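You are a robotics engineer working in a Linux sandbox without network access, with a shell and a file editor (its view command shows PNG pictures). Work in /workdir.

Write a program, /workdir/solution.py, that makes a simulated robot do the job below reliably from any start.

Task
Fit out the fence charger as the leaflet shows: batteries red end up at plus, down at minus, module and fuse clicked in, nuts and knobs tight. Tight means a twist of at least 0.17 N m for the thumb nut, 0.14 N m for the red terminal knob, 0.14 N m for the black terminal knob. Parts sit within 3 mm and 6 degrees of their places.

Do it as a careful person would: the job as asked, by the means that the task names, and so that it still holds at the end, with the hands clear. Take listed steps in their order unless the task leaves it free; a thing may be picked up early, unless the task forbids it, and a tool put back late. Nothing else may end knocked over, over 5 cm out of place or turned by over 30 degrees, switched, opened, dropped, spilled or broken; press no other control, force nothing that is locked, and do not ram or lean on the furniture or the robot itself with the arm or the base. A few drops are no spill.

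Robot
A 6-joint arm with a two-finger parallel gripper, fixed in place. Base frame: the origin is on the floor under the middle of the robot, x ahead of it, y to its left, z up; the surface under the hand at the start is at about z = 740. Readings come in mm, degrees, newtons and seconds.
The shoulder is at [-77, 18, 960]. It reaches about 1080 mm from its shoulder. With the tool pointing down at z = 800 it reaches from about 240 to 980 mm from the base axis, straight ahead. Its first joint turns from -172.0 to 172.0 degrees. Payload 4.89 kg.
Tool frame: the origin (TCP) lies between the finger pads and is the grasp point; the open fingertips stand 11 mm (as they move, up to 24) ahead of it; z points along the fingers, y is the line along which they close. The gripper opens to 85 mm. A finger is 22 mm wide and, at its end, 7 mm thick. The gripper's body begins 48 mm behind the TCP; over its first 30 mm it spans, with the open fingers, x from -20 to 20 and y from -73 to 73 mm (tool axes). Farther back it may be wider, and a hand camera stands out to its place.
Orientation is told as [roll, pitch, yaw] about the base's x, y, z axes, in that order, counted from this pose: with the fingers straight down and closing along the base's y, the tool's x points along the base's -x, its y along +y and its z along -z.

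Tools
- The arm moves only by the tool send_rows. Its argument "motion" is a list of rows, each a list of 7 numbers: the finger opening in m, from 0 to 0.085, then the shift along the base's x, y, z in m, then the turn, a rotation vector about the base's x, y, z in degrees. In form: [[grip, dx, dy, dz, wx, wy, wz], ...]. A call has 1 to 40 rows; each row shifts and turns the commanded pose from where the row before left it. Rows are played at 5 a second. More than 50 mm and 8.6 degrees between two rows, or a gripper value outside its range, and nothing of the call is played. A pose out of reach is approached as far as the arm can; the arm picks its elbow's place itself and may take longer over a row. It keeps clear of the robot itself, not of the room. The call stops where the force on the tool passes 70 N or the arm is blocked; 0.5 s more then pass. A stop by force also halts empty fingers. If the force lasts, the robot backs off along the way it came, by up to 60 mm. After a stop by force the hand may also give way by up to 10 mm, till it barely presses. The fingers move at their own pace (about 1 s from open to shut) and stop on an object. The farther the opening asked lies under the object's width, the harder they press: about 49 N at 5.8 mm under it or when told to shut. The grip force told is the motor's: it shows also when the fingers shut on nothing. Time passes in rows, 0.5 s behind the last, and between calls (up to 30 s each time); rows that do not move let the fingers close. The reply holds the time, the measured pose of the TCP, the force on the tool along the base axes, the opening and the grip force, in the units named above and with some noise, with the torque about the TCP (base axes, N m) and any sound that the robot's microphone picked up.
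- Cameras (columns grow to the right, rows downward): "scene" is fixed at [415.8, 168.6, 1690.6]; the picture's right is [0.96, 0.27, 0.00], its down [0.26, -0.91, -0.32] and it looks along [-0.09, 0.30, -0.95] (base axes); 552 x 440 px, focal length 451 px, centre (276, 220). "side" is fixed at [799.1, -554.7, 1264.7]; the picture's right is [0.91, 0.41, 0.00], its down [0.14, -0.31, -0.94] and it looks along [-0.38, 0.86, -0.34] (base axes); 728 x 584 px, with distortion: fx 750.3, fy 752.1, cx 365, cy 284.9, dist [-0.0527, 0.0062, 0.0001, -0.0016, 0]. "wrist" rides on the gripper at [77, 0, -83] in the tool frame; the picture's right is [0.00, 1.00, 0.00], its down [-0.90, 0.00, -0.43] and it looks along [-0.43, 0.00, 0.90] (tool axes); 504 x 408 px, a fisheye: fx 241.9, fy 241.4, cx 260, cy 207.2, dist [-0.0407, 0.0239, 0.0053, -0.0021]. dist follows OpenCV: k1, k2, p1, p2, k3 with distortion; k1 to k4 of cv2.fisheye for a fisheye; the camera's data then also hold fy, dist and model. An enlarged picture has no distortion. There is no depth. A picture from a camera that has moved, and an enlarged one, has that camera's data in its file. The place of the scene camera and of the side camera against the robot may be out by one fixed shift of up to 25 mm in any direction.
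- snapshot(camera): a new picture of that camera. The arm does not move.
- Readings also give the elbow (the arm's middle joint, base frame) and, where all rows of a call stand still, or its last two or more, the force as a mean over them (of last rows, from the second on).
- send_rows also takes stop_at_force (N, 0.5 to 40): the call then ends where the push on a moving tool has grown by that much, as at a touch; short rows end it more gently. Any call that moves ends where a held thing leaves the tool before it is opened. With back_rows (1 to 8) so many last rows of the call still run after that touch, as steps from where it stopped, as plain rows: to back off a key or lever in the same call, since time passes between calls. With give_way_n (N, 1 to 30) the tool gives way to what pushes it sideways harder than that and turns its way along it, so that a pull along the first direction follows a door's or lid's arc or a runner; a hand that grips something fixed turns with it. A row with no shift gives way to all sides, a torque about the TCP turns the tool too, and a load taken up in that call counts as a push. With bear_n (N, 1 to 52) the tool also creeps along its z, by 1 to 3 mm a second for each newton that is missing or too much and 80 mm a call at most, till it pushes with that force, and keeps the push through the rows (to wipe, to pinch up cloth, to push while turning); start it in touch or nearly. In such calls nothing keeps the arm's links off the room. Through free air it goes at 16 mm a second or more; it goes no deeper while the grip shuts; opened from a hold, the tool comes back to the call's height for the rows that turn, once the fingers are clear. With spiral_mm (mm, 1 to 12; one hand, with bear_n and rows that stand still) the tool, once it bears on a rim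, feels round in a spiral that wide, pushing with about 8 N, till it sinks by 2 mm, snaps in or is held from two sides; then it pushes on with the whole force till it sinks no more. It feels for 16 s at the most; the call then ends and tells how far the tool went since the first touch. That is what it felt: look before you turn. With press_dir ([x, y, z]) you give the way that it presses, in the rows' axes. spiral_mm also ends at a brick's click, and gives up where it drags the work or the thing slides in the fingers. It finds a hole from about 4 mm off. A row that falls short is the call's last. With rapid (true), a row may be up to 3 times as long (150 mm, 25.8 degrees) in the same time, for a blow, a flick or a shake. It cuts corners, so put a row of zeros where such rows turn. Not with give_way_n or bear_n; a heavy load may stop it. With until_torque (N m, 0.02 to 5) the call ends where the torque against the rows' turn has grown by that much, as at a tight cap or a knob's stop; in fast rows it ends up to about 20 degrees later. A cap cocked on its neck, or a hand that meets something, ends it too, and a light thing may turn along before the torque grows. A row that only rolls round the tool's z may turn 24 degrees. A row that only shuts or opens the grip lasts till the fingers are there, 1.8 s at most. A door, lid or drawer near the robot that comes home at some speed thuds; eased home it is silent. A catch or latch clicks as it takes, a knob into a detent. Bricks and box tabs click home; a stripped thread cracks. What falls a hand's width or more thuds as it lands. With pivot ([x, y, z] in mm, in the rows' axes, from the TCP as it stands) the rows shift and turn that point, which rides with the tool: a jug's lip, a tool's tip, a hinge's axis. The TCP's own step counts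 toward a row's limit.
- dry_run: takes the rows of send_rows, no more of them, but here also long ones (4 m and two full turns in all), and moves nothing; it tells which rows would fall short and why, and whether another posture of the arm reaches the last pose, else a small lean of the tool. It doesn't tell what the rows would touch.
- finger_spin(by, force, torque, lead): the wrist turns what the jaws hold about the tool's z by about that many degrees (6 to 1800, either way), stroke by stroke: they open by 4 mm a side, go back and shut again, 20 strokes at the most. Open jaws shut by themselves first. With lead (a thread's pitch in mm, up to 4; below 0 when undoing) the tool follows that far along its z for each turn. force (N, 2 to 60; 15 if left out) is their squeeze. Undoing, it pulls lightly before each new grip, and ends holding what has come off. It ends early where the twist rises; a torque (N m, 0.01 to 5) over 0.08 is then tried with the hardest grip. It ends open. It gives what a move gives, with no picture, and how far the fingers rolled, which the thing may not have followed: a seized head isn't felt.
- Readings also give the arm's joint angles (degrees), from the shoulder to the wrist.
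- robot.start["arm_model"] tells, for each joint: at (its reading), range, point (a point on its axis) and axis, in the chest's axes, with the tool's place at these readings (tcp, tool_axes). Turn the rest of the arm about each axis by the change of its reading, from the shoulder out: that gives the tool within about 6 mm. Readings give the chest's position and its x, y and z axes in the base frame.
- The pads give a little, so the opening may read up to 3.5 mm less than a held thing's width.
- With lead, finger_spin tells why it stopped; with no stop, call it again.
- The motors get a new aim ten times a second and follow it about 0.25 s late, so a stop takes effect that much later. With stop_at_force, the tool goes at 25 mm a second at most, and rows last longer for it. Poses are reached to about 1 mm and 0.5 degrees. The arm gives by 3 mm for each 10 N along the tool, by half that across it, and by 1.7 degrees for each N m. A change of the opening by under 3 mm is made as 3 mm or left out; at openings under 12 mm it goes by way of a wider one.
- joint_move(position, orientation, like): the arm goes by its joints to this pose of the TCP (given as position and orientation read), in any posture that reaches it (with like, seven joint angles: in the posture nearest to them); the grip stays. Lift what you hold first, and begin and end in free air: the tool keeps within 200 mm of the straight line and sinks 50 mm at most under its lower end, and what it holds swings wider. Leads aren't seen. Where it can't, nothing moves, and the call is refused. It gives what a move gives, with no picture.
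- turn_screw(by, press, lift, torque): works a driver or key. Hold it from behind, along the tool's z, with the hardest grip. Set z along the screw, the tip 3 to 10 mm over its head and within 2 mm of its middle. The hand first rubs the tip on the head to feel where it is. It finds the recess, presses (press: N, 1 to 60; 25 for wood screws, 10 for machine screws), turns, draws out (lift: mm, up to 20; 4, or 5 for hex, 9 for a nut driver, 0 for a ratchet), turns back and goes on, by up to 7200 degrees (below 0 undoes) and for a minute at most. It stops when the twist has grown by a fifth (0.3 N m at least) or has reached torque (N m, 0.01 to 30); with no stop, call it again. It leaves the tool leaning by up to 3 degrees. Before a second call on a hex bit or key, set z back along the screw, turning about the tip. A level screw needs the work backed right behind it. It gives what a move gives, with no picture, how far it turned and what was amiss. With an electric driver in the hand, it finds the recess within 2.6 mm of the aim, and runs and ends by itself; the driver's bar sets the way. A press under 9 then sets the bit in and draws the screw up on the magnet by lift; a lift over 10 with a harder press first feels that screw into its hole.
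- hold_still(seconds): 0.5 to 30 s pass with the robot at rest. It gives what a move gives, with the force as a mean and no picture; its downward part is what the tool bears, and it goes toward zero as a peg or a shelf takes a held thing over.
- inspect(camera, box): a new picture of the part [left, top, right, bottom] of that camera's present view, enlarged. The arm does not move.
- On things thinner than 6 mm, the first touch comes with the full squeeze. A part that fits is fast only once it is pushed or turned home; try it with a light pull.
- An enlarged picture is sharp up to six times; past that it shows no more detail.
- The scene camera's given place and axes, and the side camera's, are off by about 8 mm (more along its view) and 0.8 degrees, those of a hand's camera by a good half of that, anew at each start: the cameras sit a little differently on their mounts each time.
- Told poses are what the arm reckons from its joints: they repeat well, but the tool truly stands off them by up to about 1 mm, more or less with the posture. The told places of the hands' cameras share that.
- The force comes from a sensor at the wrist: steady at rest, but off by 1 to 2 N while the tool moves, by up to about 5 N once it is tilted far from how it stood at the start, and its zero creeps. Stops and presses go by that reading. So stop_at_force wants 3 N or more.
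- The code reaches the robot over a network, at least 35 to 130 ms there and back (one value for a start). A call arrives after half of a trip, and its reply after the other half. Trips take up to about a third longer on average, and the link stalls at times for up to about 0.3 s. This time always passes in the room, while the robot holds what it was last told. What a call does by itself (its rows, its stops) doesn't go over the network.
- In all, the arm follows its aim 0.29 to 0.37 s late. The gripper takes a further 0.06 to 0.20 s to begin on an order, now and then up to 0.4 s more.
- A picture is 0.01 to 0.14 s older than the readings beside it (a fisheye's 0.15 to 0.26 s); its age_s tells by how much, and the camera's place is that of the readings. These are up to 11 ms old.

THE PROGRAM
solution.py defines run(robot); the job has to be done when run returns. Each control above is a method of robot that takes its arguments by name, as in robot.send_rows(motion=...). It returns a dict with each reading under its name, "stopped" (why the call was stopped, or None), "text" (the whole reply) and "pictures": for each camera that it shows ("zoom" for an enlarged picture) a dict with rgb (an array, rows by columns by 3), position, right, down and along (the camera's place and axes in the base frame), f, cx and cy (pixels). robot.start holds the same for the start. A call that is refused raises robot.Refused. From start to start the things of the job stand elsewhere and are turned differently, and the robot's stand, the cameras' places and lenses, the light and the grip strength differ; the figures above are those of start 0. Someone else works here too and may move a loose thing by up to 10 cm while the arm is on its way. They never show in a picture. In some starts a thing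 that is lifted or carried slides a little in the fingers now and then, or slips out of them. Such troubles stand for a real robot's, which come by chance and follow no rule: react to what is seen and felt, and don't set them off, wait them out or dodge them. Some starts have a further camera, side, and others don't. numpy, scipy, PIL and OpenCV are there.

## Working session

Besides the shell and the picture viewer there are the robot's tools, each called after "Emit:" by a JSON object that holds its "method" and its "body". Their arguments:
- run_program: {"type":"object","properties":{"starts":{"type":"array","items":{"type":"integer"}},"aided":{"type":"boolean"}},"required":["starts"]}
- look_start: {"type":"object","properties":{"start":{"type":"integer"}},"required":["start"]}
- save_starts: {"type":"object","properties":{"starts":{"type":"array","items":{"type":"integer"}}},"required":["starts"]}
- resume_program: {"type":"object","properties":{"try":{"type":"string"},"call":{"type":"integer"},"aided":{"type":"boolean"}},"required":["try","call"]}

Start 0 reads:
clock: 0.0
position: [-7.2, 501.5, 1043.9]
orientation: [0.0, 0.0, 0.0]
wrist_force: [0.0, 0.0, 0.0]
wrist_torque: [0.0, 0.0, 0.0]
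finger_gap: 85.3
grip_force: 0.1
joint angles: [82.3, 1.2, 0.0, 103.4, 104.6, 90.0, 82.3]
elbow: [54.0, 10.0, 1384.7]
chest position: [-0.2, -0.0, 960.2]
chest axes: [[1.0, -0.0002, 0.0], [0.0002, 1.0, 0.0], [0.0, 0.0, 1.0]]
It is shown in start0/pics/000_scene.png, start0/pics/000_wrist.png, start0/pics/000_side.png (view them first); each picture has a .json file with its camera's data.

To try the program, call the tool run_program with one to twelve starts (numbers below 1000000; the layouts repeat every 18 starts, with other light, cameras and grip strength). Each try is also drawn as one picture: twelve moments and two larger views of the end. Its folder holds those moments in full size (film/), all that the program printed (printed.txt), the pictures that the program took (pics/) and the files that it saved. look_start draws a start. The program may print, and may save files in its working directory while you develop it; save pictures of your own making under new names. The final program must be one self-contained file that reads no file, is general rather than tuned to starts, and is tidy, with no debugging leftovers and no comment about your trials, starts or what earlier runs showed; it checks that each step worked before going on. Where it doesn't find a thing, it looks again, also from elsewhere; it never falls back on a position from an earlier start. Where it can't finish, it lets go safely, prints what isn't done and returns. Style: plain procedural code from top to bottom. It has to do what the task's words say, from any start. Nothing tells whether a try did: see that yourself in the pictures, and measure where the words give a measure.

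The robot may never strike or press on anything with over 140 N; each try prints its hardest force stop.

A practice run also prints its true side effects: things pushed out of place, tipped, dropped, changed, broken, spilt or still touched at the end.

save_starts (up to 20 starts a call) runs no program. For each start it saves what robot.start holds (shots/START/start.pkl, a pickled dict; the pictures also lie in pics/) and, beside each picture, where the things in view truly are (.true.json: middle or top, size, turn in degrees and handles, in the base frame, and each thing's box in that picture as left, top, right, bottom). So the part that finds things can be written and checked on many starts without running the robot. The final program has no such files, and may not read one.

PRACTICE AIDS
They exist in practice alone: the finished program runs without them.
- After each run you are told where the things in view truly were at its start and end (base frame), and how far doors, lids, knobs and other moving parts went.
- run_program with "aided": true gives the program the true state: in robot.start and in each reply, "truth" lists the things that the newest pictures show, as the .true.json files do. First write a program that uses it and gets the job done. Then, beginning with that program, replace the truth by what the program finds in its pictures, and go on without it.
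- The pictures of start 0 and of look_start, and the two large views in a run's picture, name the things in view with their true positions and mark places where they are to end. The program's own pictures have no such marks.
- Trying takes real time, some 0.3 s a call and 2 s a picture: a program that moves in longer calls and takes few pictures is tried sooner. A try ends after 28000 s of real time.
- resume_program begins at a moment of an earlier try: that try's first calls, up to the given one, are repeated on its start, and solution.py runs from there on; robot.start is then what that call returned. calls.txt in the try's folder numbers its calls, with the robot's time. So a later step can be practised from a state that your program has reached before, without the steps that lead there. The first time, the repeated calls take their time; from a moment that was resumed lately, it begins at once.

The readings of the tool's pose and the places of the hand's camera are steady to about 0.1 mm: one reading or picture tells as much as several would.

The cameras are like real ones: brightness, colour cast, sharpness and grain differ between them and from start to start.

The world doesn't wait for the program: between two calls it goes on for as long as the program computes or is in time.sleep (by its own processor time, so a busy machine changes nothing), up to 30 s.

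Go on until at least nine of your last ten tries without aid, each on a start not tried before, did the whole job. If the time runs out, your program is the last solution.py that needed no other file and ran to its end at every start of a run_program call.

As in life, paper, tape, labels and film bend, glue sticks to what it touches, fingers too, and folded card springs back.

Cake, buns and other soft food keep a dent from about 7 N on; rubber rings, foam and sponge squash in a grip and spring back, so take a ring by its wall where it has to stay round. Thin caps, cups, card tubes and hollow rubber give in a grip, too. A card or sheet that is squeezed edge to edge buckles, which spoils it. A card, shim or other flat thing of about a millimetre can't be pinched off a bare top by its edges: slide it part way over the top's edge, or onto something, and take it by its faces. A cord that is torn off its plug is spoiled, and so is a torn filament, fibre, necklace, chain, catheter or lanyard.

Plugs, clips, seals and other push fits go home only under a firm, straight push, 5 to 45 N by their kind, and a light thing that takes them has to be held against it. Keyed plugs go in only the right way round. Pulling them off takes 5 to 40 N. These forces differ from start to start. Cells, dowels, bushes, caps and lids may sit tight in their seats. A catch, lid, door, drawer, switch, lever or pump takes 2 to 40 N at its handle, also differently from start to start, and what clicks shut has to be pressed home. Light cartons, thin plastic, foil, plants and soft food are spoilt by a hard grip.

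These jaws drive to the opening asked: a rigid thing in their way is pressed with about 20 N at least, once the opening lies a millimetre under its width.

```bash
cd /workdir; ls -laR . | head -50; nproc; free -g; python3 -c "import cv2, scipy, numpy; print(cv2.__version__, scipy.__version__, numpy.__version__)"; cat start0/pics/*.json
```

```text
.:
total 16
drwxr-xr-x  4 agent agent 4096 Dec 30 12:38 .
drwxr-xr-x 22 root  root  4096 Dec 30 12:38 ..
drwxr-xr-x  2 agent agent 4096 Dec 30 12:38 pics
drwxr-xr-x  3 agent agent 4096 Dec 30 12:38 start0

./pics:
total 8
drwxr-xr-x 2 agent agent 4096 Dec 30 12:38 .
drwxr-xr-x 4 agent agent 4096 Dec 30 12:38 ..

./start0:
total 12
drwxr-xr-x 3 agent agent 4096 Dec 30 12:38 .
drwxr-xr-x 4 agent agent 4096 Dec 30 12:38 ..
drwxr-xr-x 2 agent agent 4096 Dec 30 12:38 pics

./start0/pics:
total 1296
drwxr-xr-x 2 agent agent   4096 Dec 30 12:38 .
drwxr-xr-x 3 agent agent   4096 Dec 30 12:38 ..
-rw-r--r-- 1 agent agent    193 Jan  1  1970 000_scene.json
-rw-r--r-- 1 agent agent 413538 Jan  1  1970 000_scene.png
-rw-r--r-- 1 agent agent    275 Jan  1  1970 000_side.json
-rw-r--r-- 1 agent agent 582665 Jan  1  1970 000_side.png
-rw-r--r-- 1 agent agent    271 Jan  1  1970 000_wrist.json
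-rw-r--r-- 1 agent agent 305181 Jan  1  1970 000_wrist.png
2
               total        used        free      shared  buff/cache   available
Mem:               3           0           3           0           0           3
Swap:              0           0           0
4.12.0 1.16.1 2.3.5
{"position": [415.8, 168.6, 1690.6], "right": [0.9615, 0.2749, 0.0], "down": [0.2608, -0.9122, -0.316], "along": [-0.0869, 0.3038, -0.9488], "f": 451.1, "cx": 276.0, "cy": 220.0, "age_s": 0.04}{"position": [799.1, -554.7, 1264.7], "right": [0.9129, 0.4081, 0.0], "down": [0.1402, -0.3136, -0.9392], "along": [-0.3833, 0.8574, -0.3435], "f": 750.3, "cx": 365.0, "cy": 284.9, "fy": 752.1, "dist": [-0.0527, 0.0062, 0.0001, -0.0016, 0], "model": "radial", "age_s": 0.077}{"position": [-84.1, 502.7, 1126.6], "right": [0.0011, 1.0, 0.0001], "down": [0.9026, -0.0011, 0.4305], "along": [0.4305, -0.0004, -0.9026], "f": 241.9, "cx": 260.0, "cy": 207.2, "fy": 241.4, "dist": [-0.0407, 0.0239, 0.0053, -0.0021], "model": "fisheye", "age_s": 0.192}
```

View /workdir/start0/pics/000_scene.png

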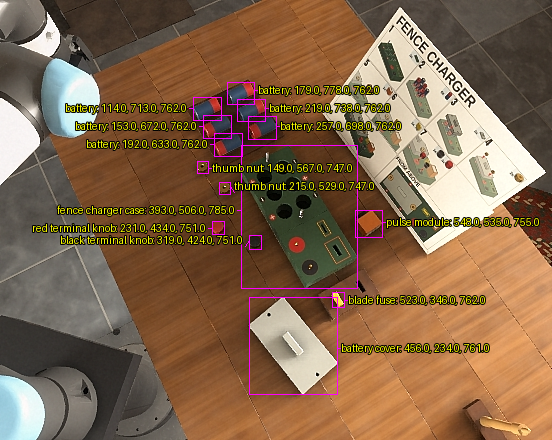

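View /workdir/start0/pics/000_wrist.png

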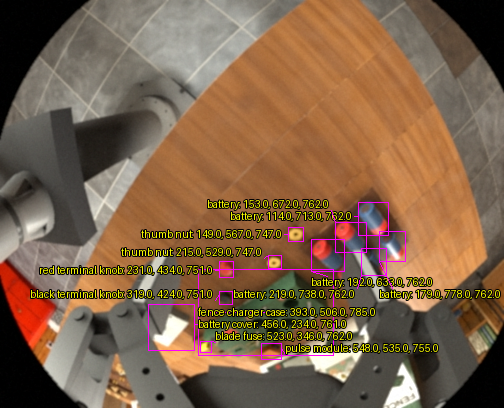

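View /workdir/start0/pics/000_side.png

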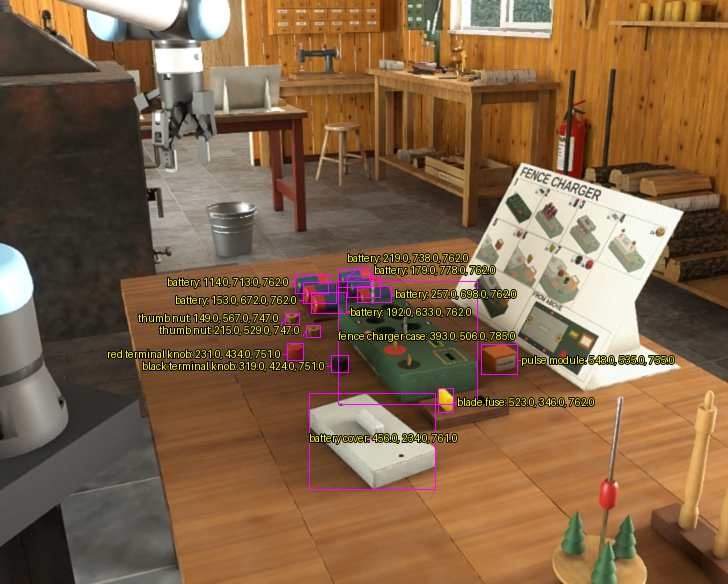

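Emit:
{"method": "save_starts", "body": {"starts": [0,1,2,3,4,5,6,7,8,9,10,11,12,13,14,15,16,17]}}

```text
shots/0: start.pkl, pics/000_scene.true.json, pics/000_wrist.true.json, pics/000_side.true.json
shots/1: start.pkl, pics/000_scene.true.json, pics/000_wrist.true.json, pics/000_side.true.json
shots/2: start.pkl, pics/000_scene.true.json, pics/000_wrist.true.json, pics/000_side.true.json
shots/3: start.pkl, pics/000_scene.true.json, pics/000_wrist.true.json, pics/000_side.true.json
shots/4: start.pkl, pics/000_scene.true.json, pics/000_wrist.true.json, pics/000_side.true.json
shots/5: start.pkl, pics/000_scene.true.json, pics/000_wrist.true.json, pics/000_side.true.json
shots/6: start.pkl, pics/000_scene.true.json, pics/000_wrist.true.json, pics/000_side.true.json
shots/7: start.pkl, pics/000_scene.true.json, pics/000_wrist.true.json, pics/000_side.true.json
shots/8: start.pkl, pics/000_scene.true.json, pics/000_wrist.true.json, pics/000_side.true.json
shots/9: start.pkl, pics/000_scene.true.json, pics/000_wrist.true.json, pics/000_side.true.json
shots/10: start.pkl, pics/000_scene.true.json, pics/000_wrist.true.json, pics/000_side.true.json
shots/11: start.pkl, pics/000_scene.true.json, pics/000_wrist.true.json, pics/000_side.true.json
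shots/12: start.pkl, pics/000_scene.true.json, pics/000_wrist.true.json, pics/000_side.true.json
shots/13: start.pkl, pics/000_scene.true.json, pics/000_wrist.true.json, pics/000_side.true.json
shots/14: start.pkl, pics/000_scene.true.json, pics/000_wrist.true.json, pics/000_side.true.json
shots/15: start.pkl, pics/000_scene.true.json, pics/000_wrist.true.json, pics/000_side.true.json
shots/16: start.pkl, pics/000_scene.true.json, pics/000_wrist.true.json, pics/000_side.true.json
shots/17: start.pkl, pics/000_scene.true.json, pics/000_wrist.true.json, pics/000_side.true.json
```

```bash
cd /workdir; ls -la shots/0 shots/0/pics; cat shots/0/pics/000_scene.true.json; echo; python3 -c "
import pickle
s=pickle.load(open('shots/0/start.pkl','rb'))
for k,v in s.items():
    if k=='pictures':
        for c,p in v.items():
            print(c,{a:(b if a!='rgb' else b.shape) for a,b in p.items()})
    else: print(k,':',v)
"
```

```text
shots/0:
total 2576
drwxr-xr-x  3 agent agent    4096 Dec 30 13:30 .
drwxr-xr-x 20 agent agent    4096 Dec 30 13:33 ..
drwxr-xr-x  2 agent agent    4096 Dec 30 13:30 pics
-rw-r--r--  1 agent agent 2624257 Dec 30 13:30 start.pkl

shots/0/pics:
total 1304
drwxr-xr-x 2 agent agent   4096 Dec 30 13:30 .
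drwxr-xr-x 3 agent agent   4096 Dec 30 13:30 ..
-rw-r--r-- 1 agent agent    193 Jan  1  1970 000_scene.json
-rw-r--r-- 1 agent agent 405881 Jan  1  1970 000_scene.png
-rw-r--r-- 1 agent agent   2405 Jan  1  1970 000_scene.true.json
-rw-r--r-- 1 agent agent    275 Jan  1  1970 000_side.json
-rw-r--r-- 1 agent agent 587910 Jan  1  1970 000_side.png
-rw-r--r-- 1 agent agent   2408 Jan  1  1970 000_side.true.json
-rw-r--r-- 1 agent agent    271 Jan  1  1970 000_wrist.json
-rw-r--r-- 1 agent agent 302564 Jan  1  1970 000_wrist.png
-rw-r--r-- 1 agent agent   2379 Jan  1  1970 000_wrist.true.json
{"time_s": 0.0, "things": [{"name": "fence charger case", "centre": [393.0, 506.0, 785.0], "size": [300.0, 124.0, 90.0], "yaw": -46.0, "tilt": 0, "foot_top_z": [740.0, 830.0], "box": [241, 145, 357, 288]}, {"name": "battery", "centre": [114.0, 713.0, 762.0], "size": [33.0, 33.0, 62.0], "yaw": -45.0, "tilt": 90, "foot_top_z": [745.0, 780.0], "box": [193, 97, 221, 120]}, {"name": "battery", "centre": [153.0, 672.0, 762.0], "size": [33.0, 33.0, 62.0], "yaw": -45.0, "tilt": 90, "foot_top_z": [745.0, 780.0], "box": [203, 115, 231, 138]}, {"name": "battery", "centre": [192.0, 633.0, 762.0], "size": [33.0, 33.0, 62.0], "yaw": -45.0, "tilt": 90, "foot_top_z": [745.0, 780.0], "box": [214, 133, 242, 156]}, {"name": "battery", "centre": [179.0, 778.0, 762.0], "size": [33.0, 33.0, 62.0], "yaw": -45.0, "tilt": 90, "foot_top_z": [745.0, 780.0], "box": [227, 82, 254, 104]}, {"name": "battery", "centre": [219.0, 738.0, 762.0], "size": [33.0, 33.0, 62.0], "yaw": -45.0, "tilt": 90, "foot_top_z": [745.0, 780.0], "box": [237, 99, 265, 121]}, {"name": "battery", "centre": [257.0, 698.0, 762.0], "size": [33.0, 33.0, 62.0], "yaw": -45.0, "tilt": 90, "foot_top_z": [745.0, 780.0], "box": [248, 116, 276, 139]},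 {"name": "battery cover", "centre": [456.0, 234.0, 761.0], "size": [172.0, 92.0, 43.0], "yaw": 145.0, "tilt": 0, "foot_top_z": [740.0, 783.0], "box": [249, 297, 337, 394]}, {"name": "thumb nut", "centre": [149.0, 567.0, 747.0], "size": [24.0, 24.0, 14.0], "yaw": -100.0, "tilt": 0, "foot_top_z": [740.0, 754.0], "box": [197, 161, 208, 173]}, {"name": "thumb nut", "centre": [215.0, 529.0, 747.0], "size": [24.0, 24.0, 14.0], "yaw": -35.0, "tilt": 0, "foot_top_z": [740.0, 754.0], "box": [219, 182, 230, 194]}, {"name": "red terminal knob", "centre": [231.0, 434.0, 751.0], "size": [25.0, 25.0, 22.0], "yaw": 68.0, "tilt": 0, "foot_top_z": [740.0, 762.0], "box": [212, 221, 224, 234]}, {"name": "black terminal knob", "centre": [319.0, 424.0, 751.0], "size": [25.0, 25.0, 22.0], "yaw": 8.0, "tilt": 0, "foot_top_z": [740.0, 762.0], "box": [249, 235, 261, 249]}, {"name": "pulse module", "centre": [548.0, 535.0, 755.0], "size": [44.0, 30.0, 48.0], "yaw": 50.0, "tilt": 90, "foot_top_z": [740.0, 770.0], "box": [355, 210, 382, 237]}, {"name": "blade fuse", "centre": [523.0, 346.0, 762.0], "size": [29.0, 9.0, 32.0], "yaw": -45.0, "tilt": 0, "foot_top_z": [746.0, 778.0], "box": [332, 292, 344, 307]}]}
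stopped : None
text : clock: 0.0
position: [-7.2, 501.5, 1043.9]
orientation: [0.0, 0.0, 0.0]
wrist_force: [0.0, 0.0, 0.0]
wrist_torque: [0.0, 0.0, 0.0]
finger_gap: 85.3
grip_force: 0.1
joint angles: [82.3, 1.2, 0.0, 103.4, 104.6, 90.0, 82.3]
elbow: [54.0, 10.0, 1384.7]
chest position: [-0.2, -0.0, 960.2]
chest axes: [[1.0, -0.0002, 0.0], [0.0002, 1.0, 0.0], [0.0, 0.0, 1.0]]
clock : 0.0
position : [-7.2, 501.5, 1043.9]
orientation : [0.0, 0.0, 0.0]
wrist_force : [0.0, 0.0, 0.0]
wrist_torque : [0.0, 0.0, 0.0]
finger_gap : 85.3
grip_force : 0.1
joint angles : [82.3, 1.2, 0.0, 103.4, 104.6, 90.0, 82.3]
elbow : [54.0, 10.0, 1384.7]
chest position : [-0.2, -0.0, 960.2]
chest axes : [[1.0, -0.0002, 0.0], [0.0002, 1.0, 0.0], [0.0, 0.0, 1.0]]
scene {'position': array([ 415.8,  168.6, 1690.6]), 'right': array([0.9615, 0.2749, 0.    ]), 'down': array([ 0.2608, -0.9122, -0.316 ]), 'along': array([-0.0869,  0.3038, -0.9488]), 'f': 451.1, 'cx': 276.0, 'cy': 220.0, 'age_s': 0.04, 'rgb': (440, 552, 3)}
wrist {'position': array([ -84.1,  502.7, 1126.6]), 'right': array([1.1e-03, 1.0e+00, 1.0e-04]), 'down': array([ 0.9026, -0.0011,  0.4305]), 'along': array([ 4.305e-01, -4.000e-04, -9.026e-01]), 'f': 241.9, 'cx': 260.0, 'cy': 207.2, 'fy': 241.4, 'dist': array([-0.0407,  0.0239,  0.0053, -0.0021]), 'model': 'fisheye', 'age_s': 0.192, 'rgb': (408, 504, 3)}
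side {'position': array([ 799.1, -554.7, 1264.7]), 'right': array([0.9129, 0.4081, 0.    ]), 'down': array([ 0.1402, -0.3136, -0.9392]), 'along': array([-0.3833,  0.8574, -0.3435]), 'f': 750.3, 'cx': 365.0, 'cy': 284.9, 'fy': 752.1, 'dist': array([-0.0527,  0.0062,  0.0001, -0.0016,  0.    ]), 'model': 'radial', 'age_s': 0.077, 'rgb': (584, 728, 3)}
arm_model : {'at': [82.29, 1.2, 0.0, 103.44, 104.62, 90.01, 82.31], 'range': [[-170.0, 170.0], [-95.0, 112.0], [0.0, 0.0], [2.0, 164.0], [-66.0, 273.0], [-170.0, 170.0], [-175.0, 175.0]], 'point': [[60.0, 0.0, 0.0], [-76.8, 18.5, 0.0], [-76.8, 18.5, 0.0], [54.3, 9.7, 424.9], [105.1, 385.6, 325.8], [-20.7, 402.6, 325.8], [-7.3, 501.7, 225.8]], 'axis': [[0.0, 0.0, 1.0], [-0.991, 0.1342, 0.0], [0.0, 0.0, 0.0], [-0.991, 0.1342, 0.0], [0.991, -0.1342, 0.0], [-0.1342, -0.991, 0.0004], [0.0001, -0.0004, -1.0]], 'slides': [False, False, False, False, False, False, False], 'tcp': [-7.3, 501.6, 83.8], 'tool_axes': [[-1.0, 0.0003, -0.0001], [0.0003, 1.0, -0.0004], [0.0001, -0.0004, -1.0]]}
```

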